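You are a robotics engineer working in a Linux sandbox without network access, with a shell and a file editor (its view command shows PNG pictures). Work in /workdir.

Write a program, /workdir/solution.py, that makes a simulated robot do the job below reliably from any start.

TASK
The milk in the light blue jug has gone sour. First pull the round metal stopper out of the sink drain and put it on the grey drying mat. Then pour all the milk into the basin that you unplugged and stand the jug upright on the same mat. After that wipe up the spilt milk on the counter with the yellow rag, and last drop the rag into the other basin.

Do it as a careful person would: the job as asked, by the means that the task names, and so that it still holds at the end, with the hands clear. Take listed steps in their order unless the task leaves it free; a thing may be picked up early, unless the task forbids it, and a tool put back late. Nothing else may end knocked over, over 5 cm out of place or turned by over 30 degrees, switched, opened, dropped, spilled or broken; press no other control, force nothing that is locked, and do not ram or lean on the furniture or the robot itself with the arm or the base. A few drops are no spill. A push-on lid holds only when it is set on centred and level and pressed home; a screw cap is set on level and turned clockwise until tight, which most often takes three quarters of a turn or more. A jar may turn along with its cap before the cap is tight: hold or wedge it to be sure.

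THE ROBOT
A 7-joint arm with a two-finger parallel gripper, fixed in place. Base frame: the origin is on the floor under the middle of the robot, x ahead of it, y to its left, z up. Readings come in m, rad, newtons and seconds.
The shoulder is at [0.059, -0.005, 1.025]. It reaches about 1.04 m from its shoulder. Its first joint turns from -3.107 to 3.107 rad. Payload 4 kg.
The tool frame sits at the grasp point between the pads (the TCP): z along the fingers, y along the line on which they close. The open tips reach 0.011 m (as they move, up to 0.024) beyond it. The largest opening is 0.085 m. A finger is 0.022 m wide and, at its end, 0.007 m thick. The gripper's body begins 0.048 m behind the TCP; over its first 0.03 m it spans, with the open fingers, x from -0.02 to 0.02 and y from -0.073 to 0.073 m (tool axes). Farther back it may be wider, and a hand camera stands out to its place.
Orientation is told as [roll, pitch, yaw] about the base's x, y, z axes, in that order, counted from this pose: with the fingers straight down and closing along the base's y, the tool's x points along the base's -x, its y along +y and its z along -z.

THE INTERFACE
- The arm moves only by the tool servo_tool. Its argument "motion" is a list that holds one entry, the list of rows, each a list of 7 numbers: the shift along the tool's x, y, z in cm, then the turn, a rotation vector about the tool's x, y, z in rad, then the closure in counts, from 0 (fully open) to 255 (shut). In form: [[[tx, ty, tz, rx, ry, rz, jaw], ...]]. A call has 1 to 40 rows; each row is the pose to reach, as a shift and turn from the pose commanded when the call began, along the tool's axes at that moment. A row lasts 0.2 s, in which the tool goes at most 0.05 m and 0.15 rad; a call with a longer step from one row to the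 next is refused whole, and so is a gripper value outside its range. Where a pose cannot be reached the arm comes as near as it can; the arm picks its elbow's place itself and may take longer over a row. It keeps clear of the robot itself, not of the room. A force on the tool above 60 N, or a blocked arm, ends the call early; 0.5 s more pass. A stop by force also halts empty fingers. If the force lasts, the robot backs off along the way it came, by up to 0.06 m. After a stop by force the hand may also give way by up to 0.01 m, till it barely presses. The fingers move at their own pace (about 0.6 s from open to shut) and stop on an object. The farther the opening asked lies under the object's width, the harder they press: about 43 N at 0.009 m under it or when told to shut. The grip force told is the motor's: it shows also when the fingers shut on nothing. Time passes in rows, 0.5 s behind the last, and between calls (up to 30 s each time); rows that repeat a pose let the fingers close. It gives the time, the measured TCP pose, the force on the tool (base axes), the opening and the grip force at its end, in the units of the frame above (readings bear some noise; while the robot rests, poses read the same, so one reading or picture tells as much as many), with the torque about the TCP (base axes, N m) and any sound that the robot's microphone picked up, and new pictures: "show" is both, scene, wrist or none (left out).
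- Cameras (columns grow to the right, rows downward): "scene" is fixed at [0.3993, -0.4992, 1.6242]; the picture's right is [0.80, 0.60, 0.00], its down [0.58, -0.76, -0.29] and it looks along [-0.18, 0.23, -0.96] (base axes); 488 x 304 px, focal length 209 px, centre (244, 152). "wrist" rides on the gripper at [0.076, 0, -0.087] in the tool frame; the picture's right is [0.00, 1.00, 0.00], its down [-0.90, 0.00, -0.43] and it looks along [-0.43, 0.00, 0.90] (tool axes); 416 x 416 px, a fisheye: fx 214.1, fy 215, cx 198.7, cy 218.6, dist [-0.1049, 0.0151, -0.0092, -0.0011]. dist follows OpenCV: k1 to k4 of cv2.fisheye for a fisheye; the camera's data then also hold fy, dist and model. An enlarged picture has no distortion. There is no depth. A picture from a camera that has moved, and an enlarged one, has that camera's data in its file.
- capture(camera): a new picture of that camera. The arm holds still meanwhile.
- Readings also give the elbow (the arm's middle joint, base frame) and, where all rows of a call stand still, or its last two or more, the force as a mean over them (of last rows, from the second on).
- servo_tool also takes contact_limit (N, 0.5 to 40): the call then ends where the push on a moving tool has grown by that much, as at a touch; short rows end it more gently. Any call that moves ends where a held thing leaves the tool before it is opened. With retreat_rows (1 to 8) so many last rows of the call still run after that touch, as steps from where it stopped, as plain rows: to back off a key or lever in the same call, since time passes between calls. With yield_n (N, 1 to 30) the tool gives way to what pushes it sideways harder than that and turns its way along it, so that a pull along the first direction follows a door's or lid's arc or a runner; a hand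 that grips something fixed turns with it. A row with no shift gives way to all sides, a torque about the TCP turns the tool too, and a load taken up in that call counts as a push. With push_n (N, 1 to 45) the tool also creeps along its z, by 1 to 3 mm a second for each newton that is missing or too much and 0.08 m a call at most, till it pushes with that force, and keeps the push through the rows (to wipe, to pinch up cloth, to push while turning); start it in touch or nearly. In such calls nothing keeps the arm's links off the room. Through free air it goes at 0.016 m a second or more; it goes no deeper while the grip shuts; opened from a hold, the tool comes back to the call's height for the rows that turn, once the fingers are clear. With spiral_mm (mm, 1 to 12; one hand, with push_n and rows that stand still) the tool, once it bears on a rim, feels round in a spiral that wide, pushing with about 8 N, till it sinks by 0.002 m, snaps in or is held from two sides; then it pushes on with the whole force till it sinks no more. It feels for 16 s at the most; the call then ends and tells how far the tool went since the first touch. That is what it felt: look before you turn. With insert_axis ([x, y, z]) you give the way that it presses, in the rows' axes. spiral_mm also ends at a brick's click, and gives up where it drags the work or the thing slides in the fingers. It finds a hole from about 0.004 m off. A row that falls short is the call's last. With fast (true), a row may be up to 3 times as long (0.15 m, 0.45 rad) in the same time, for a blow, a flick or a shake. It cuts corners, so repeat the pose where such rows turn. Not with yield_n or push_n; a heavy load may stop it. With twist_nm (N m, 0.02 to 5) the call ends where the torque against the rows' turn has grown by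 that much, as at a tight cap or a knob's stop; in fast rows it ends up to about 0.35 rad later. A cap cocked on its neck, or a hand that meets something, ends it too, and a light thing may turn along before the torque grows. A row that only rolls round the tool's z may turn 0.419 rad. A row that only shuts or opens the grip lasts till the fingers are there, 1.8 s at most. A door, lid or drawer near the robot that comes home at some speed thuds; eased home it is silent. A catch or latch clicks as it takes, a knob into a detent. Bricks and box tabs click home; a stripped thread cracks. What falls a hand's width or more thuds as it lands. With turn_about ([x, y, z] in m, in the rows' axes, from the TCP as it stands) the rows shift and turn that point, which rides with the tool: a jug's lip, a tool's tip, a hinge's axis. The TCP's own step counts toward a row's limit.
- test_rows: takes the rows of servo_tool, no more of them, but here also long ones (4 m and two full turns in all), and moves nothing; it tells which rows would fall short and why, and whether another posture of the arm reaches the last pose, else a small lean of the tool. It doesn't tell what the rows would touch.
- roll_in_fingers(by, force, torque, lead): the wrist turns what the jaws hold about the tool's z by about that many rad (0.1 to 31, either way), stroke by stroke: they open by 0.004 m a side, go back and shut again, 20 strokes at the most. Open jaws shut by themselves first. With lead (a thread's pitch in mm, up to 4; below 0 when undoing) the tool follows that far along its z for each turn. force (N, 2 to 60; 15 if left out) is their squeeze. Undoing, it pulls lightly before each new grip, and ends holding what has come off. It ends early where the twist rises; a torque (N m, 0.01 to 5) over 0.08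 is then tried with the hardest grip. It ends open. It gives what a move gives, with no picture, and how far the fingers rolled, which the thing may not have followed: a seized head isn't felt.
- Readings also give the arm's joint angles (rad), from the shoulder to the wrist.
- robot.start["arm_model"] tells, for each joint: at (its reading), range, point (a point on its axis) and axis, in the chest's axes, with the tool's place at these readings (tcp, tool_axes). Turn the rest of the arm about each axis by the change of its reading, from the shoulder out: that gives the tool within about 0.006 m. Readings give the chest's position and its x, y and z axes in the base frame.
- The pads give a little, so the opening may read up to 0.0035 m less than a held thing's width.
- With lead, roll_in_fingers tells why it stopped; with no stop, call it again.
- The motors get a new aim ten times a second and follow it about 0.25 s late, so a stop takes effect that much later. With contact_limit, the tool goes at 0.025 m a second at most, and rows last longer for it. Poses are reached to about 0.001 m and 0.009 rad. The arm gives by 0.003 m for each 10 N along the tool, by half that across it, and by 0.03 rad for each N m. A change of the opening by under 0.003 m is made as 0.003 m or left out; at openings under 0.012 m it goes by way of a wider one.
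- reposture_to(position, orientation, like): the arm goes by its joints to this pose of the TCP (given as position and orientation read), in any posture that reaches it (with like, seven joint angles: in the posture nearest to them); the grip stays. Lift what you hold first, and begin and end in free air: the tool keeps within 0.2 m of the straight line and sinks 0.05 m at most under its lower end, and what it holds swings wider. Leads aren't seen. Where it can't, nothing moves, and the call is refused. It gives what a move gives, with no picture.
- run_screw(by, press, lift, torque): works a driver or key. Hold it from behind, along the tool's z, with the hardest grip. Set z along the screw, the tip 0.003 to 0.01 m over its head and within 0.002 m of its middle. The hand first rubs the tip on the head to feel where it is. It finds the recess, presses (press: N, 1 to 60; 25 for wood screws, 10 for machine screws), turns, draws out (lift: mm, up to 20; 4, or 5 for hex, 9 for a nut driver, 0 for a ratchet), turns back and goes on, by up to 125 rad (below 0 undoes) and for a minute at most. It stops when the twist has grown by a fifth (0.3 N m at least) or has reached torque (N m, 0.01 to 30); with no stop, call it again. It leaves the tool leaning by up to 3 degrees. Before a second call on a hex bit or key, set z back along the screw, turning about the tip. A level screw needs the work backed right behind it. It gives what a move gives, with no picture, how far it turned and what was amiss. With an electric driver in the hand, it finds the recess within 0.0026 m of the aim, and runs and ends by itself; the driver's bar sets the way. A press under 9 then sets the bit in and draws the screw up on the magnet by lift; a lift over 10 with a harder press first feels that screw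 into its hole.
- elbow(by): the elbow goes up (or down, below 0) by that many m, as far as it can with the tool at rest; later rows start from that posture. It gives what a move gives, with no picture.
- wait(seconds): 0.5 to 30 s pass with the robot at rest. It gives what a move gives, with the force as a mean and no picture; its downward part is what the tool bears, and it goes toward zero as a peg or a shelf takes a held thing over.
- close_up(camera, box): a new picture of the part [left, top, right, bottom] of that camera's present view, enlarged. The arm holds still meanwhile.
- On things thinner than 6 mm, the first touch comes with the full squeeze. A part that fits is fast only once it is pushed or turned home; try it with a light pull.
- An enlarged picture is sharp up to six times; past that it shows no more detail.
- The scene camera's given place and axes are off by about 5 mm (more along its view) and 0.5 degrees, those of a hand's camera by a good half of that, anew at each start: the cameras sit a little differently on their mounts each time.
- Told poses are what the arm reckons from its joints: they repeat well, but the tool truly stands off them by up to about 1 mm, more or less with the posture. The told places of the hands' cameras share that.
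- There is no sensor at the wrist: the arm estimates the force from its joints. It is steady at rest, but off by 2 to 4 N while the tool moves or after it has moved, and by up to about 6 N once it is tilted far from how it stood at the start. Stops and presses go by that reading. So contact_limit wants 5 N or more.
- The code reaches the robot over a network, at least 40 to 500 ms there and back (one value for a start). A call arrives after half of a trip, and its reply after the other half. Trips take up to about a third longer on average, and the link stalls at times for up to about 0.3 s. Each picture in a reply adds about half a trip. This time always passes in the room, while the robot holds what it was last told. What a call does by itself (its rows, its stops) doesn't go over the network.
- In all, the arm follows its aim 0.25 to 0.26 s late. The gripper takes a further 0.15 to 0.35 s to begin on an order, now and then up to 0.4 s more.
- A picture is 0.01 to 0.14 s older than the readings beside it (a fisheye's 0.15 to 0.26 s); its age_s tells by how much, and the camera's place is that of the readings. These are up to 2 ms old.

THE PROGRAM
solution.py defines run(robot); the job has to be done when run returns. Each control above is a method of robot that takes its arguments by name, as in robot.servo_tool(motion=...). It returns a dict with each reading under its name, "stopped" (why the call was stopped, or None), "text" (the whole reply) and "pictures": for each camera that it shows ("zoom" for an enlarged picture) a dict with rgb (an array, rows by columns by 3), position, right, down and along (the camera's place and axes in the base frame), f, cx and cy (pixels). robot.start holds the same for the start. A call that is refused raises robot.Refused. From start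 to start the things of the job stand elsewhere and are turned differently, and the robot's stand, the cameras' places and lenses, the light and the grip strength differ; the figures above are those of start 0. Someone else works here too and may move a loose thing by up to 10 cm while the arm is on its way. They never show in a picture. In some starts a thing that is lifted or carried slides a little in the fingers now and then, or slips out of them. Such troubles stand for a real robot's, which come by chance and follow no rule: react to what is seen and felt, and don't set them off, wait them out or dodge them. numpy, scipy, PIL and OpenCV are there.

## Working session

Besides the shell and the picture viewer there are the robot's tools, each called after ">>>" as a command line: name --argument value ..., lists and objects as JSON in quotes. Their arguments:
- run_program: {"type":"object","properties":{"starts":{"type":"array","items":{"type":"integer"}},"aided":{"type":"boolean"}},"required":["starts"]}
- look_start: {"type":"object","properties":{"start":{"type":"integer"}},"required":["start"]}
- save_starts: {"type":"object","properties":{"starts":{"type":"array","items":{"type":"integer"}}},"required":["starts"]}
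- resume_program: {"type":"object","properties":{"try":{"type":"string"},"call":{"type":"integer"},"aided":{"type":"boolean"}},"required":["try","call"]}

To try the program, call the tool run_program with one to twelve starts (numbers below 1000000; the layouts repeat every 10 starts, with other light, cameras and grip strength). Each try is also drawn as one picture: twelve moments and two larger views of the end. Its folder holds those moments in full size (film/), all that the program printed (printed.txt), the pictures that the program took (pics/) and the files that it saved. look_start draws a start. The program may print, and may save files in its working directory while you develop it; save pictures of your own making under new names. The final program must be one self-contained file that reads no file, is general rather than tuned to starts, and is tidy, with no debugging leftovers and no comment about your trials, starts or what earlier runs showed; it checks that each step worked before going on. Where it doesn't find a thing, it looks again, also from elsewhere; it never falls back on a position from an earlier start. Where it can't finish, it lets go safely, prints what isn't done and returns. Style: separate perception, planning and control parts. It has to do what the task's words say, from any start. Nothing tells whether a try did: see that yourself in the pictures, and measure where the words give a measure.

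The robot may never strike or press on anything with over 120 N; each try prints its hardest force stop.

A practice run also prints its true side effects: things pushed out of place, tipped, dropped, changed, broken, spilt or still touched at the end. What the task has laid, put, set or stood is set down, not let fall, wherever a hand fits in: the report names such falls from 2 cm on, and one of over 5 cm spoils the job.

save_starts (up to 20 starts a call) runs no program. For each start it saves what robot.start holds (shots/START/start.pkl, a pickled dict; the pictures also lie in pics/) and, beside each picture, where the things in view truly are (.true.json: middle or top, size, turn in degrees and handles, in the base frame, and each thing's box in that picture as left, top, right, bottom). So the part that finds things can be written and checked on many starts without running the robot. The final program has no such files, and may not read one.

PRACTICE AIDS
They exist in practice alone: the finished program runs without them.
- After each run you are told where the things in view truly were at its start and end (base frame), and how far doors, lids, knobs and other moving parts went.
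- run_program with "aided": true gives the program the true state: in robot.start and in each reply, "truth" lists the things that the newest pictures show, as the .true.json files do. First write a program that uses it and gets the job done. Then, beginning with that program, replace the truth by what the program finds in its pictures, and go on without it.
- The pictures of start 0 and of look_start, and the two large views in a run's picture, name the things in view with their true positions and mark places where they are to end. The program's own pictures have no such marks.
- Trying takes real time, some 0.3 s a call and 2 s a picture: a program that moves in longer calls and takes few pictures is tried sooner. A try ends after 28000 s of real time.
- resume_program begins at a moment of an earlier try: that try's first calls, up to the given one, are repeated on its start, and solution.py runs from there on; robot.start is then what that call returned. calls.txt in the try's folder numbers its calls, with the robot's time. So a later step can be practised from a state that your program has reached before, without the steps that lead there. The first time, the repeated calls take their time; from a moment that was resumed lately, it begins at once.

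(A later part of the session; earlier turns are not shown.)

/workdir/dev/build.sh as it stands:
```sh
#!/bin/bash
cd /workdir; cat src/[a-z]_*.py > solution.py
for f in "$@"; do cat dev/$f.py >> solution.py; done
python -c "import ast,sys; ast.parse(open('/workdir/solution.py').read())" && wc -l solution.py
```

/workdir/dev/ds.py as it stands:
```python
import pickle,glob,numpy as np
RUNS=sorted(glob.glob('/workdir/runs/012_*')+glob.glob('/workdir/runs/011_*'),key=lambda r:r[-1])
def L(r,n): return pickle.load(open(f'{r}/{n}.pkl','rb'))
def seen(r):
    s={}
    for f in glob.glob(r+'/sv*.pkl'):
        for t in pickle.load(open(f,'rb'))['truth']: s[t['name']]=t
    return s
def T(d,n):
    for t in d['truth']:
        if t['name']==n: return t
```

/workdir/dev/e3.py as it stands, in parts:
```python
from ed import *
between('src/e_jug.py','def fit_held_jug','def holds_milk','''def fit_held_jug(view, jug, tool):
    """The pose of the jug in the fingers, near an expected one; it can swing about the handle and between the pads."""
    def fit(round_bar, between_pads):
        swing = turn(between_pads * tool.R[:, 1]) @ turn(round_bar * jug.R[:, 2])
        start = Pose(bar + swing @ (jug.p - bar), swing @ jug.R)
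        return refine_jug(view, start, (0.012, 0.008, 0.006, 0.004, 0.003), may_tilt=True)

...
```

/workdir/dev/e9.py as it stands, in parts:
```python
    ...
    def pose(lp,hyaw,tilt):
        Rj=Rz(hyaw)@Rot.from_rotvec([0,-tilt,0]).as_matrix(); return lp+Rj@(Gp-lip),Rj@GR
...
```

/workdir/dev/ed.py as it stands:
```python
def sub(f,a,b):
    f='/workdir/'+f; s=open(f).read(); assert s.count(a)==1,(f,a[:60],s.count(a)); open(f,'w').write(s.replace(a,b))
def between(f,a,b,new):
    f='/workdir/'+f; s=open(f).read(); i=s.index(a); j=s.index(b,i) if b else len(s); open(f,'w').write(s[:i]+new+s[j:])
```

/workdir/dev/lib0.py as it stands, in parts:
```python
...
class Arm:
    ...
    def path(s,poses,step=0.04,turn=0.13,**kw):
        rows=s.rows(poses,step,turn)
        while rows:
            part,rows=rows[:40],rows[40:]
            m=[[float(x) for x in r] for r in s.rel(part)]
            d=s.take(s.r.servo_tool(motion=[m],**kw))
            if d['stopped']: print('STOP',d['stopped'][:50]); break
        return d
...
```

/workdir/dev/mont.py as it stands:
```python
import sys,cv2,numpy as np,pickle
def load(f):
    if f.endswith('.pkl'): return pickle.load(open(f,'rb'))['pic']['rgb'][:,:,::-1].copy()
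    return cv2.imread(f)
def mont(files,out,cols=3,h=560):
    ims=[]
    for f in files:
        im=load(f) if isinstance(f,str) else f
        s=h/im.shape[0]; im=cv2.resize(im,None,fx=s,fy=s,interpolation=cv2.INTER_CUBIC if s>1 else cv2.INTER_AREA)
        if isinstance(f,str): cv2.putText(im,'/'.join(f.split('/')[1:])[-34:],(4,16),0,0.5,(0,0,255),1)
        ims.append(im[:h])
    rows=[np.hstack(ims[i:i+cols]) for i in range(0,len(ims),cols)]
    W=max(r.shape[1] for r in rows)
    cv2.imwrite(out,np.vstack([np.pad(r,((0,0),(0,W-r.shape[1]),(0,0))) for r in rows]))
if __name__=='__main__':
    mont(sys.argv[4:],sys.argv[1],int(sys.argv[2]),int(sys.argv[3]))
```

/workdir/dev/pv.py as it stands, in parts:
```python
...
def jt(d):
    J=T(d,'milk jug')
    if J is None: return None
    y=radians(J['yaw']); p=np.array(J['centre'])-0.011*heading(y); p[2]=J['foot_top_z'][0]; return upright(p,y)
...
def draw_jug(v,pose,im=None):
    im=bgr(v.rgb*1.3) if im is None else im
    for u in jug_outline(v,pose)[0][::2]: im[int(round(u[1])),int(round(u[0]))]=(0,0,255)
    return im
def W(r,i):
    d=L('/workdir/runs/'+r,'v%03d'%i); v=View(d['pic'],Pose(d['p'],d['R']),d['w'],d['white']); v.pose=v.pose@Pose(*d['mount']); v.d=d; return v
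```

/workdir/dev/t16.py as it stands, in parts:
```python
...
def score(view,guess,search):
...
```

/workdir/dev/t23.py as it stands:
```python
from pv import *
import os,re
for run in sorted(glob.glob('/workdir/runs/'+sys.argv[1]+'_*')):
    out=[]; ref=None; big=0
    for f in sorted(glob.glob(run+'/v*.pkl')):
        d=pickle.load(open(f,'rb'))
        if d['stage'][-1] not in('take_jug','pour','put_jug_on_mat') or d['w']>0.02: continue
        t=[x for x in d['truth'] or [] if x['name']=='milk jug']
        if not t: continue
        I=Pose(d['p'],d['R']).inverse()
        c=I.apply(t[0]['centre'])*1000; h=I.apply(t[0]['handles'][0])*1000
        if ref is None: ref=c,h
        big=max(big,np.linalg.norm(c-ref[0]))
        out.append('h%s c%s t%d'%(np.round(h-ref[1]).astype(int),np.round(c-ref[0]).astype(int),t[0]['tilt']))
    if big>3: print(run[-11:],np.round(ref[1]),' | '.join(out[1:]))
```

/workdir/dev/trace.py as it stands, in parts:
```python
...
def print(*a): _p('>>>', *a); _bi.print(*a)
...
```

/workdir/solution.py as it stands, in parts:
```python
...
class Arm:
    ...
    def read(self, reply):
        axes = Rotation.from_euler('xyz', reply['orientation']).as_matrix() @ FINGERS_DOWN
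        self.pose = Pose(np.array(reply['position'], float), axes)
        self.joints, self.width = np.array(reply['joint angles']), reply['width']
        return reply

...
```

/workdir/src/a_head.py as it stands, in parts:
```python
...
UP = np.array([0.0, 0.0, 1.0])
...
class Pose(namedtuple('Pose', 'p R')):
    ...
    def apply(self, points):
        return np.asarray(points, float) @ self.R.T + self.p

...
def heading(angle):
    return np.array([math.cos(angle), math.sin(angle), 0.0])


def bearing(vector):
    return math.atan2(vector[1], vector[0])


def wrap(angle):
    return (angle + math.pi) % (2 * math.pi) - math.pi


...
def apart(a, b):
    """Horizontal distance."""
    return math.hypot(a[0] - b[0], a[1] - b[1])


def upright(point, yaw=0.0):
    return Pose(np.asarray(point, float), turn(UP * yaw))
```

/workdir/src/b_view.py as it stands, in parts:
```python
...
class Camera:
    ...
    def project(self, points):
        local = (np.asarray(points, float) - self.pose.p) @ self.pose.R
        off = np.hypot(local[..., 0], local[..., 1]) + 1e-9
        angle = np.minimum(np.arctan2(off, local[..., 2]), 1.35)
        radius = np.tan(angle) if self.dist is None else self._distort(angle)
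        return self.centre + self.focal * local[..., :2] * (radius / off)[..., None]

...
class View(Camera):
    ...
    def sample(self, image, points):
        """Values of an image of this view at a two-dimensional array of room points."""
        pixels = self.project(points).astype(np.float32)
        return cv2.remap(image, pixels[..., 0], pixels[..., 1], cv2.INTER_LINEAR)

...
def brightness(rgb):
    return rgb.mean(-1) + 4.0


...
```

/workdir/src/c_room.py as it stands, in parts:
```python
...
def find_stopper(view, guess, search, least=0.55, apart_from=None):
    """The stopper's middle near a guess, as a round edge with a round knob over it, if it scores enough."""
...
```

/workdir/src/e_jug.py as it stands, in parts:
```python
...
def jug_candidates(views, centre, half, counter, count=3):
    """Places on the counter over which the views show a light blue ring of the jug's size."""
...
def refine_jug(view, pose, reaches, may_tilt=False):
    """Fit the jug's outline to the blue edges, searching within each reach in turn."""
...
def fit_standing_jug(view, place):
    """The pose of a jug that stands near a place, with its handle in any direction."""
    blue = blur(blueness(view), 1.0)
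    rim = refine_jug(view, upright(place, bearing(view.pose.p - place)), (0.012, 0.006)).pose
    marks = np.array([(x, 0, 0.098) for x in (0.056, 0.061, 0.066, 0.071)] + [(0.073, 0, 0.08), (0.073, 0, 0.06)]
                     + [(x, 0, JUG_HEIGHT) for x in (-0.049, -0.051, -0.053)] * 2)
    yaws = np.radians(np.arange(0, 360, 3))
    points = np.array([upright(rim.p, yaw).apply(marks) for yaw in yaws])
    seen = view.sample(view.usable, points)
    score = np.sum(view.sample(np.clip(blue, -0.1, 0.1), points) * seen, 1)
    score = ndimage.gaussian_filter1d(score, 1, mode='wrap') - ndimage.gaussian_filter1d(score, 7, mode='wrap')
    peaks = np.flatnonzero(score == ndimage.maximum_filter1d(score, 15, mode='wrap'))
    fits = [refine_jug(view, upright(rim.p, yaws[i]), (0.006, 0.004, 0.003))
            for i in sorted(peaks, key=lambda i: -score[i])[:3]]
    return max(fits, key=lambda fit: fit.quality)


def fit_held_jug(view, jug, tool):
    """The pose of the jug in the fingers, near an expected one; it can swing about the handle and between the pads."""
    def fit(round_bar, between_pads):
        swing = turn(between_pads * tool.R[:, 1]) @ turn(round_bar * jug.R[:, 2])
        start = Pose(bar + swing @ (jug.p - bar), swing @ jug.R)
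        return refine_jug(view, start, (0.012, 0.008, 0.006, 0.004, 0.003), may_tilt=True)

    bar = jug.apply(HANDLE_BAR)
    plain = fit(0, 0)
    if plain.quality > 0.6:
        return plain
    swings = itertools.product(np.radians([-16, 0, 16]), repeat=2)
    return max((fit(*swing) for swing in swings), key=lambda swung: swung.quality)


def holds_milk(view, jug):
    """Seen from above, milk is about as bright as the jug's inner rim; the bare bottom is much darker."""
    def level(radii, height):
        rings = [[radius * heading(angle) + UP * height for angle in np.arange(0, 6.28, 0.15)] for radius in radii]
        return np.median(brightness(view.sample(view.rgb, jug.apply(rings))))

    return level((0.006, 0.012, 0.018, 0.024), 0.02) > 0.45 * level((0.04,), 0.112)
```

```bash
cd /workdir/dev; cat > t31.py <<'E'
from pv import *
import os,re
def level(view,jug,radii,height):
    rings = [[radius * heading(angle) + UP * height for angle in np.arange(0, 6.28, 0.15)] for radius in radii]
    return np.median(brightness(view.sample(view.rgb, jug.apply(rings))))
S={}
def add(k,v,r): S.setdefault(k,[]).append((round(float(v),3),r[:3]+r[-3:]))
for run in sorted(sum((glob.glob('/workdir/runs/'+a+'_*') for a in sys.argv[1:]),[])):
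    r=os.path.basename(run)
    if r=='020_start43': continue
    stage=None; look=None; dk=[]
    for l in open(run+'/log.txt'):
        if l.startswith('#'): stage=l.split()[1]
        if l.startswith('   look'): look=int(l.split()[1])
        if l.startswith('  drains'):
            x=[float(a) for a in re.findall(r'float32\((.*?)\)',l)]
            if len(x)==4: add('round',min(x[0],x[2]),r); add('shine_hi',max(x[1],x[3]),r); add('shine_lo',min(x[1],x[3]),r)
        if l.startswith('  jugfit'):
            m=re.match(r'  jugfit \[(.*?)\] yaw (\S+) tilt (\S+) q (\S+)(?: err \[(.*?)\] yaw (\S+))?',l); p=np.array(m.group(1).split(),float); yaw=radians(float(m.group(2)))
            if stage in('locate_jug','turn_jug','take_jug') and m.group(5) and np.abs(np.array(m.group(5).split(),float)).max()<30:
                add('q_'+stage,m.group(4),r); add('err_'+stage,np.hypot(*np.array(m.group(5).split(),float)[:2]),r); add('yaw_'+stage,abs(float(m.group(6))),r)
        if l.startswith('  full'):
            v=W(r,look); j=upright(p,yaw); add('milk_'+l.split()[1],level(v,j,(0.006,0.012,0.018,0.024),0.02)/level(v,j,(0.04,),0.112),r)
        if l.startswith('  darkening'): dk.append(float(l.split()[1]))
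        if l.startswith('  find_spill'): add('spill',float(l.split(',')[-1].strip(' )\n')) if 'None' not in l else 0,r)
    if dk: add('dark_last',dk[-1],r); add('passes',len(dk)+1,r)
for k,v in S.items(): v.sort(); print(k,len(v),v[:2],v[len(v)//2][0],v[-2:])
E
python t31.py 018 019 020 021 022 2>&1 | grep -v Warn; python - <<'E'
from pv import *
for r,i,g in (('022_start43',14,[0.718,0.1036,0.7587]),):
    v=W(r,i); print([l for l in (0.45,0.5,0.55) if find_stopper(v,np.array(g),0.03,l) is not None],find_stopper(v,np.array(g),0.03,0.45))
E
```

```text
round 30 [(0.86, '019t40'), (0.87, '018t36')] 0.91 [(0.94, '018t35'), (0.94, '019t45')]
shine_hi 30 [(0.42, '018t37'), (0.43, '018t30')] 0.46 [(0.5, '019t45'), (0.5, '021t49')]
shine_lo 30 [(0.1, '020t41'), (0.11, '019t41')] 0.14 [(0.16, '021t42'), (0.18, '018t31')]
q_locate_jug 102 [(0.74, '020t41'), (0.76, '018t36')] 0.93 [(1.0, '021t49'), (1.0, '021t49')]
err_locate_jug 102 [(0.283, '021t49'), (0.316, '021t49')] 2.476 [(4.88, '019t48'), (5.093, '020t48')]
yaw_locate_jug 102 [(0.0, '018t30'), (0.0, '018t36')] 0.3 [(1.8, '018t36'), (170.3, '020t41')]
milk_True 72 [(0.503, '018t38'), (0.512, '020t48')] 0.667 [(1.394, '019t46'), (1.398, '022t46')]
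q_turn_jug 39 [(0.15, '020t48'), (0.65, '019t44')] 0.83 [(0.98, '022t45'), (1.0, '018t35')]
err_turn_jug 39 [(0.5, '018t39'), (0.806, '018t38')] 2.441 [(4.177, '019t48'), (26.598, '020t48')]
yaw_turn_jug 39 [(0.0, '018t39'), (0.0, '019t46')] 0.6 [(3.4, '018t39'), (10.1, '020t48')]
q_take_jug 98 [(0.79, '019t49'), (0.84, '022t46')] 0.92 [(0.99, '019t42'), (0.99, '022t46')]
err_take_jug 98 [(0.4, '018t37'), (0.447, '019t49')] 2.476 [(5.412, '018t35'), (5.831, '018t31')]
yaw_take_jug 98 [(0.0, '018t38'), (0.0, '019t43')] 0.4 [(1.9, '018t36'), (2.1, '021t40')]
milk_False 30 [(0.157, '018t39'), (0.17, '019t44')] 0.2 [(0.249, '019t41'), (0.267, '021t42')]
spill 56 [(63.8, '018t39'), (63.8, '019t49')] 68.9 [(73.0, '019t40'), (73.7, '018t30')]
dark_last 28 [(-0.002, '018t39'), (0.011, '019t42')] 0.025 [(0.051, '021t42'), (0.052, '022t46')]
passes 28 [(2.0, '021t42'), (3.0, '018t30')] 3.0 [(3.0, '022t46'), (4.0, '018t39')]
[0.45, 0.5, 0.55] [0.717 0.103 0.759]
```

```bash
cd /workdir/dev; grep -n "^# \|jugfit\|look" ../runs/020_start41/log.txt | sed -n 16,40p | cut -c1-130; python - <<'E'
from pv import *
ims=[]
for r,i in (('020_start41',13),('019_start41',13),('018_start36',13)):
    v=W(r,i); t=jt(v.d); fit=fit_standing_jug(v,t.p); print(np.degrees(wrap(fit.pose.yaw-t.yaw)),fit.quality,refine_jug(v,t,(0.006,0.004,0.003)).quality)
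    x,y=v.project(t.p+0.09*UP).astype(int); im=draw_jug(v,fit.pose)[max(0,y-80):y+80,x-80:x+80]; ims.append(cv2.resize(im,(400,400)))
cv2.imwrite('/workdir/v/a.png',np.hstack(ims))
E
```

```text
47:# put_stopper_on_mat t 94.7
52:# stopper_is_on_mat t 104.8
54:   look 12
57:# locate_jug t 108.5
60:   look 13
61:  jugfit [0.2285 0.5519 0.9164] yaw -0.2 tilt 0.0 q 0.87 err [ 0.5 -2.1  1.4] yaw -0.2 truetilt 0
63:# turn_jug t 115.5
65:   look 14
66:  jugfit [0.2287 0.5534 0.9155] yaw 1.0 tilt 0.0 q 0.83 err [ 0.7 -0.6  0.5] yaw 1.0 truetilt 0
73:# locate_jug t 141.0
75:   look 15
76:  jugfit [0.2288 0.5558 0.917 ] yaw -77.3 tilt 0.0 q 0.83 err [2.1 0.7 2. ] yaw 0.7 truetilt 0
78:# take_jug t 144.5
80:   look 16
81:  jugfit [0.2277 0.5564 0.9159] yaw -77.6 tilt 0.0 q 0.94 err [ 1.4 -0.3  0.9] yaw 0.4 truetilt 0
83:   look 17
84:  jugfit [0.2288 0.5571 0.9147] yaw -78.7 tilt 0.0 q 0.88 err [ 0.9  0.9 -0.3] yaw -0.7 truetilt 0
90:   look 18
91:  jugfit [0.2319 0.5555 0.9262] yaw -77.3 tilt 1.6 q 0.97 err [0.9 3.  1.2] yaw 0.7 truetilt 2
92:# pour t 166.0
94:   look 19
95:  jugfit [0.5683 0.0888 0.966 ] yaw -152.8 tilt 2.5 q 0.71 err [-0.7  4.2 -1. ] yaw -0.8 truetilt 1
98:   look 20
99:  jugfit [0.5666 0.0894 0.9699] yaw -153.1 tilt 2.4 q 0.66 err [ 0.5  2.8 -0.1] yaw -1.1 truetilt 1
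100:# put_jug_on_mat t 203.6
-0.24001148603840056 0.8737541528239202 0.8803986710963455
-0.2948262747013843 0.8837209302325582 0.8996655518394648
-2.1003730659046256 0.7476635514018691 0.7538940809968847
```

View /workdir/v/a.png

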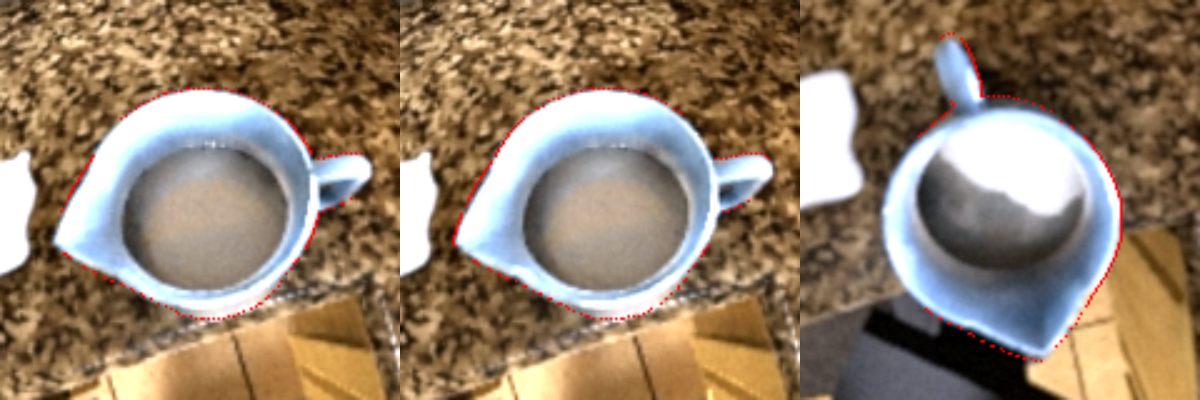

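```bash
cd /workdir/dev; python - <<'E'
from pv import *
ims=[]
v=W('020_start41',22); t=jt(v.d); 
for c in jug_candidates([v],t.p,0.16,t.p[2],count=1):
    fit=fit_standing_jug(v,c); tr=refine_jug(v,t,(0.006,0.004,0.003)); print(c-t.p,np.degrees(wrap(fit.pose.yaw-t.yaw)),fit.quality,tr.quality)
    rim = refine_jug(v, upright(c, bearing(v.pose.p - c)), (0.012, 0.006)).pose; print(rim.p-t.p)
    for pose in (fit.pose,tr.pose):
        x,y=v.project(t.p+0.09*UP).astype(int); im=draw_jug(v,pose)[max(0,y-80):y+80,x-80:x+80]; ims.append(cv2.resize(im,(400,400)))
cv2.imwrite('/workdir/v/a.png',np.hstack(ims))
E
grep -A2 "look 22" ../runs/020_start41/log.txt
```

```text
[ 0.    -0.008  0.   ] 170.4651119430907 0.7368421052631579 0.8373983739837398
[ 0.001 -0.004 -0.011]
   look 22
  jugfit [0.6252 0.4492 0.9201] yaw 81.3 tilt 0.0 q 0.74 err [1.8 0.4 1.1] yaw 170.3 truetilt 0
  full False
```

View /workdir/v/a.png

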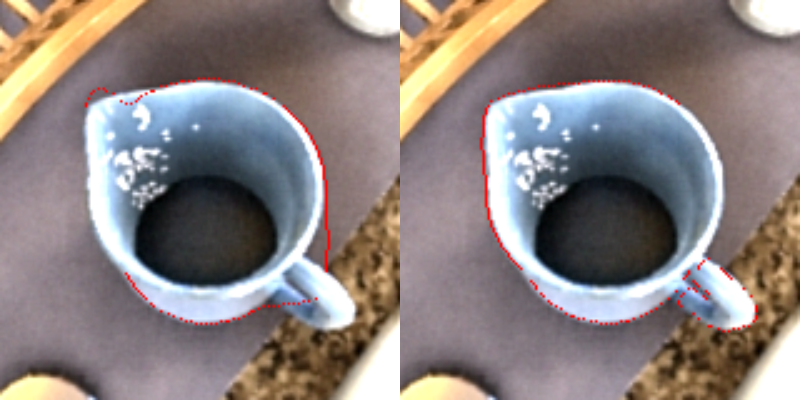

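```bash
cd /workdir/dev; python - <<'E'
from ed import *
between('src/e_jug.py',"    fits = [refine_jug(view, upright(rim.p, yaws[i])","def fit_held_jug","""
    def best_fit(poses):
        return max((refine_jug(view, pose, (0.006, 0.004, 0.003)) for pose in poses), key=lambda fit: fit.quality)

    jug = best_fit(upright(rim.p, yaws[i]) for i in sorted(peaks, key=lambda i: -score[i])[:3]).pose
    return best_fit(upright(jug.p, jug.yaw + flip) for flip in np.radians([0, 165, 180, 195]))  # handle or spout


""")
sub('src/e_jug.py','> 0.45 * level((0.04,), 0.112)','> 0.4 * level((0.04,), 0.112)')
E
cat > t32.py <<'E'
from pv import *
import os
R=[]
for run in sorted(glob.glob('/workdir/runs/01[789]_*')+glob.glob('/workdir/runs/02[012]_*')):
    r=os.path.basename(run)
    if r=='020_start43': continue
    for f in sorted(glob.glob(run+'/v*.pkl')):
        d=pickle.load(open(f,'rb'))
        if d['stage'][-1]!='locate_jug' or d['p'][2]>1.2: continue
        v=W(r,int(f[-7:-4])); t=jt(v.d)
        if t is None or apart(t.p,v.pose.p)>0.15: continue
        c=jug_candidates([v],t.p,0.16,t.p[2],count=1)[0]; fit=fit_standing_jug(v,c)
        R.append((fit.quality,apart(fit.pose.p,t.p)*1000,abs(np.degrees(wrap(fit.pose.yaw-t.yaw)))))
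        if R[-1][2]>3: print(r,f[-7:-4],R[-1])
R=np.array(R); print(len(R),np.percentile(R,[0,50,100],axis=0))
E
python t32.py 2>&1 | grep -v Warn; ./build.sh trace
```

```text
135 [[0.759 0.213 0.007]
 [0.93  2.422 0.302]
 [1.    5.083 1.812]]
1571 solution.py
```

>>> run_program --starts '[50,51,52,53,54,55,56,57,58,59]' --aided true

```text
start 50: the program ran to its end; ended at 409 s after 207 calls; force stops 0; side effects: none; picture: runs/023_start50/film.png
truly, at the start (base frame, m): sink stopper middle [0.38, -0.493, 0.742], turned -45.0 degrees; drying mat middle [0.763, -0.092, 0.917], turned -46.0 degrees; milk jug middle [0.502, 0.153, 0.975], turned 9.0 degrees; washing-up sink middle [0.38, -0.493, 0.811], turned -45.0 degrees; yellow rag middle [0.176, -0.566, 0.915], its own corners [[0.098, -0.528, 0.884], [0.207, -0.639, 0.881], [0.253, -0.602, 0.896], [0.145, -0.49, 0.894]], 47% lying open; disposer sink middle [0.101, -0.772, 0.824], turned -45.0 degrees
truly, at the end (base frame, m): sink stopper middle [0.534, -0.087, 0.935], turned -13.0 degrees; drying mat middle [0.763, -0.092, 0.917], turned -46.0 degrees; milk jug middle [0.63, -0.199, 0.979], turned -144.0 degrees; washing-up sink middle [0.38, -0.493, 0.811], turned -45.0 degrees; yellow rag middle [0.095, -0.655, 0.758], its own corners [[0.092, -0.713, 0.749], [0.159, -0.644, 0.748], [0.116, -0.598, 0.748], [0.047, -0.631, 0.748]], 47% lying open; disposer sink middle [0.101, -0.772, 0.824], turned -45.0 degrees; loofah scrubber middle [0.259, -0.646, 0.938]
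truly, parts that move: faucet lever turns from 0 (shut) to 28 (open) degrees: -0 at the start, -0 to -0 on the way, -0 at the end; faucet spout turns from -45 (shut) to 45 (open) degrees: 33 at the start, 33 to 33 on the way, 33 at the end; range front right burner dial turns from 0 (shut) to 240 (open) degrees: 0 at the start, 0 to 0 on the way, 0 at the end; range back right burner dial turns from 0 (shut) to 240 (open) degrees: 0 at the start, 0 to 0 on the way, 0 at the end; faucet mixer turns from -40 (shut) to 40 (open) degrees: 30 at the start, 30 to 30 on the way, 30 at the end; disposer plate turns from 0 (shut) to 360 (open) degrees: 0 at the start, 0 to 0 on the way, 0 at the end; narrow drawer slides from 0 (shut) to 420 (open) mm: 0 at the start, 0 to 0 on the way, 0 at the end; hand soap pump slides from 0 (shut) to 13 (open) mm: -0 at the start, -0 to -0 on the way, -0 at the end
All steps are done.

start 51: the program ran to its end; ended at 429 s after 193 calls; force stops 0; side effects: none; picture: runs/023_start51/film.png
truly, at the start (base frame, m): sink stopper middle [0.617, 0.12, 0.742], turned 0.0 degrees; drying mat middle [0.646, 0.615, 0.917], turned -1.0 degrees; milk jug middle [0.239, 0.554, 0.975], turned 0.0 degrees; washing-up sink middle [0.617, 0.12, 0.811], turned 0.0 degrees; yellow rag middle [0.524, -0.076, 0.915], its own corners [[0.443, -0.104, 0.884], [0.598, -0.106, 0.881], [0.604, -0.047, 0.896], [0.448, -0.044, 0.894]], 47% lying open; disposer sink middle [0.617, -0.275, 0.824], turned 0.0 degrees; loofah scrubber middle [0.64, -0.074, 0.938]
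truly, at the end (base frame, m): sink stopper middle [0.481, 0.46, 0.935], turned 8.0 degrees; drying mat middle [0.646, 0.615, 0.917], turned -1.0 degrees; milk jug middle [0.624, 0.44, 0.979], turned -88.0 degrees; washing-up sink middle [0.617, 0.12, 0.811], turned 0.0 degrees; yellow rag middle [0.537, -0.189, 0.758], its own corners [[0.571, -0.228, 0.748], [0.565, -0.134, 0.748], [0.484, -0.161, 0.748], [0.488, -0.208, 0.75]], 47% lying open; disposer sink middle [0.617, -0.275, 0.824], turned 0.0 degrees; loofah scrubber middle [0.64, -0.074, 0.938]; faucet lever middle [0.833, -0.075, 1.063], turned to -0.0 degrees (shut 0.0, open 28.0); faucet spout middle [0.824, -0.085, 1.008], turned to 33.0 degrees (shut -45.0, open 45.0)
truly, parts that move: faucet lever turns from 0 (shut) to 28 (open) degrees: -0 at the start, -0 to -0 on the way, -0 at the end; faucet spout turns from -45 (shut) to 45 (open) degrees: 33 at the start, 33 to 33 on the way, 33 at the end; faucet mixer turns from -40 (shut) to 40 (open) degrees: 30 at the start, 30 to 30 on the way, 30 at the end; first sink cabinet door turns from 0 (shut) to 90 (open) degrees: 0 at the start, 0 to 0 on the way, 0 at the end; narrow drawer slides from 0 (shut) to 420 (open) mm: 0 at the start, 0 to 0 on the way, 0 at the end; disposer plate turns from 0 (shut) to 360 (open) degrees: 0 at the start, 0 to 0 on the way, 0 at the end
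All steps are done.

start 52: the program ran to its end; ended at 367 s after 195 calls; force stops 0; side effects: none; picture: runs/023_start52/film.png
truly, at the start (base frame, m): sink stopper middle [0.451, -0.493, 0.742], turned -45.0 degrees; drying mat middle [0.867, -0.059, 0.917], turned -46.0 degrees; milk jug middle [0.549, 0.107, 0.975], turned -52.0 degrees; washing-up sink middle [0.451, -0.493, 0.811], turned -45.0 degrees; yellow rag middle [0.246, -0.566, 0.915], its own corners [[0.169, -0.528, 0.884], [0.278, -0.639, 0.881], [0.324, -0.602, 0.896], [0.215, -0.49, 0.894]], 47% lying open; disposer sink middle [0.171, -0.772, 0.824], turned -45.0 degrees; loofah scrubber middle [0.33, -0.646, 0.938]
truly, at the end (base frame, m): sink stopper middle [0.634, -0.052, 0.935], turned -19.0 degrees; drying mat middle [0.867, -0.059, 0.917], turned -46.0 degrees; milk jug middle [0.727, -0.159, 0.979], turned -135.0 degrees; washing-up sink middle [0.451, -0.493, 0.811], turned -45.0 degrees; yellow rag middle [0.171, -0.664, 0.76], its own corners [[0.161, -0.705, 0.747], [0.243, -0.644, 0.748], [0.185, -0.624, 0.747], [0.125, -0.639, 0.748]], 46% lying open; disposer sink middle [0.171, -0.772, 0.824], turned -45.0 degrees; loofah scrubber middle [0.33, -0.646, 0.938]
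truly, parts that move: faucet lever turns from 0 (shut) to 28 (open) degrees: -0 at the start, -0 to -0 on the way, -0 at the end; range front right burner dial turns from 0 (shut) to 240 (open) degrees: 0 at the start, 0 to 0 on the way, 0 at the end; faucet spout turns from -45 (shut) to 45 (open) degrees: 33 at the start, 33 to 33 on the way, 33 at the end; faucet mixer turns from -40 (shut) to 40 (open) degrees: 30 at the start, 30 to 30 on the way, 30 at the end; disposer plate turns from 0 (shut) to 360 (open) degrees: 0 at the start, 0 to 0 on the way, 0 at the end; narrow drawer slides from 0 (shut) to 420 (open) mm: 0 at the start, 0 to 0 on the way, 0 at the end; hand soap pump slides from 0 (shut) to 13 (open) mm: -0 at the start, -0 to -0 on the way, -0 at the end
All steps are done.

start 53: the program ran to its end; ended at 383 s after 193 calls; force stops 0; side effects: none; picture: runs/023_start53/film.png
truly, at the start (base frame, m): sink stopper middle [0.717, 0.02, 0.742], turned 0.0 degrees; drying mat middle [0.705, 0.581, 0.917], turned -1.0 degrees; milk jug middle [0.312, 0.562, 0.975], turned 1.0 degrees; washing-up sink middle [0.717, 0.02, 0.811], turned 0.0 degrees; yellow rag middle [0.624, -0.176, 0.915], its own corners [[0.543, -0.204, 0.884], [0.698, -0.206, 0.881], [0.704, -0.147, 0.896], [0.548, -0.144, 0.894]], 47% lying open; disposer sink middle [0.717, -0.375, 0.824], turned 0.0 degrees
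truly, at the end (base frame, m): sink stopper middle [0.542, 0.428, 0.935], turned 19.0 degrees; drying mat middle [0.705, 0.581, 0.917], turned -1.0 degrees; milk jug middle [0.691, 0.412, 0.979], turned -89.0 degrees; washing-up sink middle [0.717, 0.02, 0.811], turned 0.0 degrees; yellow rag middle [0.633, -0.296, 0.759], its own corners [[0.68, -0.361, 0.747], [0.653, -0.235, 0.749], [0.591, -0.273, 0.748], [0.59, -0.308, 0.748]], 49% lying open; disposer sink middle [0.717, -0.375, 0.824], turned 0.0 degrees; loofah scrubber middle [0.74, -0.174, 0.938]
truly, parts that move: faucet spout turns from -45 (shut) to 45 (open) degrees: 33 at the start, 33 to 33 on the way, 33 at the end; faucet lever turns from 0 (shut) to 28 (open) degrees: -0 at the start, -0 to -0 on the way, -0 at the end; faucet mixer turns from -40 (shut) to 40 (open) degrees: 30 at the start, 30 to 30 on the way, 30 at the end; disposer plate turns from 0 (shut) to 360 (open) degrees: 0 at the start, 0 to 0 on the way, 0 at the end; narrow drawer slides from 0 (shut) to 420 (open) mm: 0 at the start, 0 to 0 on the way, 0 at the end; hand soap pump slides from 0 (shut) to 13 (open) mm: -0 at the start, -0 to -0 on the way, -0 at the end
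All steps are done.

start 54: the program ran to its end; ended at 402 s after 195 calls; force stops 0; side effects: none; picture: runs/023_start54/film.png
truly, at the start (base frame, m): sink stopper middle [0.451, -0.422, 0.742], turned -45.0 degrees; drying mat middle [0.858, -0.129, 0.917], turned -46.0 degrees; milk jug middle [0.52, 0.197, 0.975], turned 170.0 degrees; washing-up sink middle [0.451, -0.422, 0.811], turned -45.0 degrees; yellow rag middle [0.246, -0.495, 0.915], its own corners [[0.169, -0.457, 0.884], [0.278, -0.569, 0.881], [0.324, -0.531, 0.896], [0.215, -0.419, 0.894]], 47% lying open; disposer sink middle [0.171, -0.701, 0.824], turned -45.0 degrees; loofah scrubber middle [0.33, -0.575, 0.938]
truly, at the end (base frame, m): sink stopper middle [0.628, -0.125, 0.935], turned -21.0 degrees; drying mat middle [0.858, -0.129, 0.917], turned -46.0 degrees; milk jug middle [0.723, -0.229, 0.979], turned -139.0 degrees; washing-up sink middle [0.451, -0.422, 0.811], turned -45.0 degrees; yellow rag middle [0.167, -0.583, 0.758], its own corners [[0.166, -0.64, 0.75], [0.246, -0.582, 0.748], [0.158, -0.533, 0.748], [0.132, -0.569, 0.748]], 46% lying open; disposer sink middle [0.171, -0.701, 0.824], turned -45.0 degrees; loofah scrubber middle [0.33, -0.575, 0.938]
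truly, parts that move: faucet lever turns from 0 (shut) to 28 (open) degrees: -0 at the start, -0 to -0 on the way, -0 at the end; faucet spout turns from -45 (shut) to 45 (open) degrees: 33 at the start, 33 to 33 on the way, 33 at the end; disposer plate turns from 0 (shut) to 360 (open) degrees: 0 at the start, 0 to 0 on the way, 0 at the end; narrow drawer slides from 0 (shut) to 420 (open) mm: 0 at the start, 0 to 0 on the way, 0 at the end; faucet mixer turns from -40 (shut) to 40 (open) degrees: 30 at the start, 30 to 30 on the way, 30 at the end
All steps are done.

start 55: the program ran to its end; ended at 410 s after 191 calls; force stops 0; side effects: none; picture: runs/023_start55/film.png
truly, at the start (base frame, m): sink stopper middle [0.617, 0.22, 0.742], turned 0.0 degrees; drying mat middle [0.699, 0.715, 0.917], turned -1.0 degrees; milk jug middle [0.224, 0.686, 0.975], turned -141.0 degrees; washing-up sink middle [0.617, 0.22, 0.811], turned 0.0 degrees; yellow rag middle [0.524, 0.024, 0.915], its own corners [[0.443, -0.004, 0.884], [0.598, -0.006, 0.881], [0.604, 0.053, 0.896], [0.448, 0.056, 0.894]], 47% lying open; disposer sink middle [0.617, -0.175, 0.824], turned 0.0 degrees
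truly, at the end (base frame, m): sink stopper middle [0.534, 0.556, 0.935], turned -1.0 degrees; drying mat middle [0.699, 0.715, 0.917], turned -1.0 degrees; milk jug middle [0.677, 0.545, 0.979], turned -90.0 degrees; washing-up sink middle [0.617, 0.22, 0.811], turned 0.0 degrees; yellow rag middle [0.531, -0.088, 0.76], its own corners [[0.491, -0.078, 0.752], [0.507, -0.125, 0.749], [0.558, -0.159, 0.75], [0.589, -0.052, 0.748]], 41% lying open; disposer sink middle [0.617, -0.175, 0.824], turned 0.0 degrees; loofah scrubber middle [0.64, 0.026, 0.938]; faucet lever middle [0.833, 0.025, 1.063], turned to -0.0 degrees (shut 0.0, open 28.0); faucet spout middle [0.824, 0.015, 1.008], turned to 33.0 degrees (shut -45.0, open 45.0)
truly, parts that move: faucet lever turns from 0 (shut) to 28 (open) degrees: -0 at the start, -0 to -0 on the way, -0 at the end; faucet spout turns from -45 (shut) to 45 (open) degrees: 33 at the start, 33 to 33 on the way, 33 at the end; faucet mixer turns from -40 (shut) to 40 (open) degrees: 30 at the start, 30 to 30 on the way, 30 at the end; hand soap pump slides from 0 (shut) to 13 (open) mm: -0 at the start, -0 to -0 on the way, -0 at the end; narrow drawer slides from 0 (shut) to 420 (open) mm: 0 at the start, 0 to 0 on the way, 0 at the end; disposer plate turns from 0 (shut) to 360 (open) degrees: 0 at the start, 0 to 0 on the way, 0 at the end
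All steps are done.

start 56: the program ran to its end; ended at 411 s after 207 calls; force stops 0; side effects: none; picture: runs/023_start56/film.png
truly, at the start (base frame, m): sink stopper middle [0.38, -0.422, 0.742], turned -45.0 degrees; drying mat middle [0.762, -0.104, 0.917], turned -46.0 degrees; milk jug middle [0.405, 0.192, 0.975], turned 47.0 degrees; washing-up sink middle [0.38, -0.422, 0.811], turned -45.0 degrees; yellow rag middle [0.176, -0.495, 0.915], its own corners [[0.098, -0.457, 0.884], [0.207, -0.569, 0.881], [0.253, -0.531, 0.896], [0.145, -0.419, 0.894]], 47% lying open; disposer sink middle [0.101, -0.701, 0.824], turned -45.0 degrees; loofah scrubber middle [0.259, -0.576, 0.938]
truly, at the end (base frame, m): sink stopper middle [0.532, -0.094, 0.935], turned -16.0 degrees; drying mat middle [0.762, -0.104, 0.917], turned -46.0 degrees; milk jug middle [0.62, -0.211, 0.979], turned -145.0 degrees; washing-up sink middle [0.38, -0.422, 0.811], turned -45.0 degrees; yellow rag middle [0.086, -0.586, 0.756], its own corners [[0.068, -0.63, 0.749], [0.154, -0.566, 0.75], [0.102, -0.533, 0.748], [0.047, -0.582, 0.747]], 50% lying open; disposer sink middle [0.101, -0.701, 0.824], turned -45.0 degrees; loofah scrubber middle [0.259, -0.576, 0.938]; faucet lever middle [0.395, -0.712, 1.063], turned to -0.0 degrees (shut 0.0, open 28.0)
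truly, parts that move: faucet lever turns from 0 (shut) to 28 (open) degrees: -0 at the start, -0 to -0 on the way, -0 at the end; faucet spout turns from -45 (shut) to 45 (open) degrees: 33 at the start, 33 to 33 on the way, 33 at the end; faucet mixer turns from -40 (shut) to 40 (open) degrees: 30 at the start, 30 to 30 on the way, 30 at the end; range front right burner dial turns from 0 (shut) to 240 (open) degrees: 0 at the start, 0 to 0 on the way, 0 at the end; disposer plate turns from 0 (shut) to 360 (open) degrees: 0 at the start, 0 to 0 on the way, 0 at the end; narrow drawer slides from 0 (shut) to 420 (open) mm: 0 at the start, 0 to 0 on the way, 0 at the end
All steps are done.

start 57: the program ran to its end; ended at 364 s after 183 calls; force stops 0; side effects: none; picture: runs/023_start57/film.png
truly, at the start (base frame, m): sink stopper middle [0.617, -0.08, 0.742], turned 0.0 degrees; drying mat middle [0.605, 0.498, 0.917], turned -1.0 degrees; milk jug middle [0.225, 0.475, 0.975], turned -71.0 degrees; washing-up sink middle [0.617, -0.08, 0.811], turned 0.0 degrees; yellow rag middle [0.524, -0.276, 0.915], its own corners [[0.443, -0.304, 0.884], [0.598, -0.306, 0.881], [0.604, -0.247, 0.896], [0.448, -0.244, 0.894]], 47% lying open; disposer sink middle [0.617, -0.475, 0.824], turned 0.0 degrees; loofah scrubber middle [0.64, -0.274, 0.938]
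truly, at the end (base frame, m): sink stopper middle [0.435, 0.338, 0.935], turned 28.0 degrees; drying mat middle [0.605, 0.498, 0.917], turned -1.0 degrees; milk jug middle [0.576, 0.325, 0.979], turned -98.0 degrees; washing-up sink middle [0.617, -0.08, 0.811], turned 0.0 degrees; yellow rag middle [0.531, -0.398, 0.757], its own corners [[0.588, -0.452, 0.747], [0.551, -0.338, 0.749], [0.52, -0.359, 0.748], [0.481, -0.409, 0.748]], 48% lying open; disposer sink middle [0.617, -0.475, 0.824], turned 0.0 degrees; loofah scrubber middle [0.64, -0.274, 0.938]
truly, parts that move: faucet lever turns from 0 (shut) to 28 (open) degrees: -0 at the start, -0 to -0 on the way, -0 at the end; faucet spout turns from -45 (shut) to 45 (open) degrees: 33 at the start, 33 to 33 on the way, 33 at the end; faucet mixer turns from -40 (shut) to 40 (open) degrees: 30 at the start, 30 to 30 on the way, 30 at the end; first sink cabinet door turns from 0 (shut) to 90 (open) degrees: 0 at the start, 0 to 0 on the way, 0 at the end; disposer plate turns from 0 (shut) to 360 (open) degrees: 0 at the start, 0 to 0 on the way, 0 at the end; narrow drawer slides from 0 (shut) to 420 (open) mm: 0 at the start, 0 to 0 on the way, 0 at the end
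All steps are done.

start 58: the program ran to its end; ended at 408 s after 206 calls; force stops 0; side effects: none; picture: runs/023_start58/film.png
truly, at the start (base frame, m): sink stopper middle [0.617, 0.12, 0.742], turned 0.0 degrees; drying mat middle [0.605, 0.663, 0.917], turned -1.0 degrees; milk jug middle [0.276, 0.624, 0.975], turned 112.0 degrees; washing-up sink middle [0.617, 0.12, 0.811], turned 0.0 degrees; yellow rag middle [0.524, -0.076, 0.915], its own corners [[0.443, -0.104, 0.884], [0.598, -0.106, 0.881], [0.604, -0.047, 0.896], [0.448, -0.044, 0.894]], 47% lying open; disposer sink middle [0.617, -0.275, 0.824], turned 0.0 degrees; loofah scrubber middle [0.64, -0.074, 0.938]
truly, at the end (base frame, m): sink stopper middle [0.451, 0.496, 0.935], turned 8.0 degrees; drying mat middle [0.605, 0.663, 0.917], turned -1.0 degrees; milk jug middle [0.592, 0.489, 0.979], turned -93.0 degrees; washing-up sink middle [0.617, 0.12, 0.811], turned 0.0 degrees; yellow rag middle [0.537, -0.195, 0.758], its own corners [[0.569, -0.265, 0.748], [0.571, -0.137, 0.749], [0.484, -0.182, 0.753], [0.501, -0.201, 0.748]], 49% lying open; disposer sink middle [0.617, -0.275, 0.824], turned 0.0 degrees; loofah scrubber middle [0.64, -0.074, 0.938]; faucet lever middle [0.833, -0.075, 1.063], turned to -0.0 degrees (shut 0.0, open 28.0); faucet spout middle [0.824, -0.085, 1.008], turned to 33.0 degrees (shut -45.0, open 45.0)
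truly, parts that move: faucet lever turns from 0 (shut) to 28 (open) degrees: -0 at the start, -0 to -0 on the way, -0 at the end; faucet spout turns from -45 (shut) to 45 (open) degrees: 33 at the start, 33 to 33 on the way, 33 at the end; faucet mixer turns from -40 (shut) to 40 (open) degrees: 30 at the start, 30 to 30 on the way, 30 at the end; narrow drawer slides from 0 (shut) to 420 (open) mm: 0 at the start, 0 to 0 on the way, 0 at the end; disposer plate turns from 0 (shut) to 360 (open) degrees: 0 at the start, 0 to 0 on the way, 0 at the end; hand soap pump slides from 0 (shut) to 13 (open) mm: -0 at the start, -0 to -0 on the way, -0 at the end
All steps are done.

start 59: the program ran to its end; ended at 446 s after 207 calls; force stops 0; side effects: none; picture: runs/023_start59/film.png
truly, at the start (base frame, m): sink stopper middle [0.567, -0.13, 0.742], turned 0.0 degrees; drying mat middle [0.555, 0.436, 0.917], turned -1.0 degrees; milk jug middle [0.215, 0.422, 0.975], turned 90.0 degrees; washing-up sink middle [0.567, -0.13, 0.811], turned 0.0 degrees; yellow rag middle [0.474, -0.326, 0.915], its own corners [[0.393, -0.354, 0.884], [0.548, -0.356, 0.881], [0.554, -0.297, 0.896], [0.398, -0.294, 0.894]], 47% lying open; disposer sink middle [0.567, -0.525, 0.824], turned 0.0 degrees
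truly, at the end (base frame, m): sink stopper middle [0.443, 0.276, 0.935], turned 34.0 degrees; drying mat middle [0.555, 0.436, 0.917], turned -1.0 degrees; milk jug middle [0.582, 0.266, 0.979], turned -104.0 degrees; washing-up sink middle [0.567, -0.13, 0.811], turned 0.0 degrees; yellow rag middle [0.493, -0.444, 0.757], its own corners [[0.503, -0.487, 0.748], [0.527, -0.385, 0.749], [0.464, -0.388, 0.748], [0.447, -0.463, 0.748]], 49% lying open; disposer sink middle [0.567, -0.525, 0.824], turned 0.0 degrees; loofah scrubber middle [0.59, -0.324, 0.938]; faucet lever middle [0.783, -0.325, 1.063], turned to -0.0 degrees (shut 0.0, open 28.0)
truly, parts that move: range front right burner dial turns from 0 (shut) to 240 (open) degrees: 0 at the start, 0 to 0 on the way, 0 at the end; faucet lever turns from 0 (shut) to 28 (open) degrees: -0 at the start, -0 to -0 on the way, -0 at the end; faucet spout turns from -45 (shut) to 45 (open) degrees: 33 at the start, 33 to 33 on the way, 33 at the end; faucet mixer turns from -40 (shut) to 40 (open) degrees: 30 at the start, 30 to 30 on the way, 30 at the end; first sink cabinet door turns from 0 (shut) to 90 (open) degrees: 0 at the start, 0 to 0 on the way, 0 at the end; disposer plate turns from 0 (shut) to 360 (open) degrees: 0 at the start, 0 to 0 on the way, 0 at the end; narrow drawer slides from 0 (shut) to 420 (open) mm: 0 at the start, 0 to 0 on the way, 0 at the end; hand soap pump slides from 0 (shut) to 13 (open) mm: -0 at the start, -0 to -0 on the way, -0 at the end
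All steps are done.
```

```bash
cd /workdir/dev; python t31.py 023 2>&1 | grep -v Warn | cut -c1-140; python t23.py 023 2>&1 | grep -v Warn; ./build.sh; cd ..; awk 'length>120{print FILENAME": "FNR": "length}' solution.py; python -m pyflakes solution.py 2>&1 | head; python - <<'E'
import ast,re
s=open('/workdir/solution.py').read(); t=ast.parse(s)
names=[]
for n in ast.walk(t):
    if isinstance(n,(ast.FunctionDef,ast.ClassDef)): names.append(n.name)
for n in t.body:
    if isinstance(n,ast.Assign):
        names+= [x.id for tg in n.targets for x in ast.walk(tg) if isinstance(x,ast.Name)]
print('unused',[n for n in set(names) if len(re.findall(r'\b'+n+r'\b',s))<2 and not n.startswith('__')])
print(re.findall(r'open\(|truth|pickle|start \d',s))
L=s.split('\n')
for i,l in enumerate(L):
    if re.match(r'(def|class) ',l) and not (L[i-1]=='' and L[i-2]=='' and L[i-3]!='') and not L[i-2].startswith('#'): print('spacing',i+1,l)
E
```

```text
round 10 [(0.86, '023t52'), (0.87, '023t53')] 0.92 [(0.93, '023t51'), (0.93, '023t57')]
shine_hi 10 [(0.43, '023t50'), (0.44, '023t54')] 0.45 [(0.47, '023t59'), (0.5, '023t51')]
shine_lo 10 [(0.11, '023t50'), (0.11, '023t51')] 0.14 [(0.15, '023t59'), (0.17, '023t58')]
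q_locate_jug 33 [(0.8, '023t56'), (0.83, '023t56')] 0.93 [(1.0, '023t52'), (1.0, '023t59')]
err_locate_jug 33 [(0.283, '023t51'), (0.4, '023t53')] 2.28 [(3.86, '023t58'), (3.985, '023t58')]
yaw_locate_jug 33 [(0.0, '023t50'), (0.0, '023t58')] 0.4 [(0.9, '023t59'), (1.7, '023t56')]
milk_True 23 [(0.553, '023t55'), (0.564, '023t55')] 0.659 [(1.304, '023t56'), (1.358, '023t56')]
q_turn_jug 13 [(0.66, '023t54'), (0.73, '023t58')] 0.81 [(0.95, '023t55'), (0.95, '023t56')]
err_turn_jug 13 [(0.424, '023t59'), (0.806, '023t56')] 2.319 [(3.13, '023t58'), (3.774, '023t58')]
yaw_turn_jug 13 [(0.0, '023t56'), (0.1, '023t54')] 1.2 [(3.0, '023t50'), (3.3, '023t59')]
q_take_jug 30 [(0.82, '023t52'), (0.82, '023t59')] 0.91 [(0.98, '023t55'), (0.99, '023t53')]
err_take_jug 30 [(0.361, '023t53'), (0.361, '023t53')] 1.985 [(8.191, '023t52'), (8.302, '023t59')]
yaw_take_jug 30 [(0.1, '023t54'), (0.1, '023t54')] 0.5 [(2.2, '023t50'), (2.6, '023t58')]
milk_False 10 [(0.175, '023t50'), (0.183, '023t56')] 0.195 [(0.22, '023t57'), (0.224, '023t51')]
spill 20 [(63.8, '023t59'), (64.5, '023t58')] 69.1 [(71.1, '023t56'), (72.4, '023t54')]
dark_last 10 [(0.016, '023t52'), (0.019, '023t54')] 0.028 [(0.037, '023t57'), (0.044, '023t56')]
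passes 10 [(3.0, '023t50'), (3.0, '023t51')] 3.0 [(3.0, '023t58'), (3.0, '023t59')]
023_start51 [5. 1. 6.] h[ 0  0 -1] c[0 0 1] t1 | h[-4  0  1] c[-3  0  2] t2 | h[-4  0  1] c[-4 -1  2] t1
023_start54 [5. 1. 7.] h[0 0 0] c[1 0 0] t1 | h[-6  0 -3] c[-5  1 -1] t1 | h[-7  0 -2] c[-6  0  0] t1
023_start55 [6. 0. 7.] h[0 1 0] c[ 0  0 -1] t1 | h[ 2  1 -5] c[ 3  1 -2] t1 | h[ 2  0 -5] c[ 3  1 -3] t10
023_start56 [5. 1. 6.] h[-6  0  4] c[-5  2 14] t14 | h[-10   0   3] c[-9  3 15] t3 | h[-11   0   3] c[-8  1 15] t4
023_start57 [8. 1. 5.] h[-6 -1  1] c[-5  0  2] t2 | h[-5  0  1] c[-4  1  3] t2 | h[-5 -1  2] c[-4  0  2] t2
1490 solution.py
python3.13: No module named pyflakes
unused ['run']
[]
```

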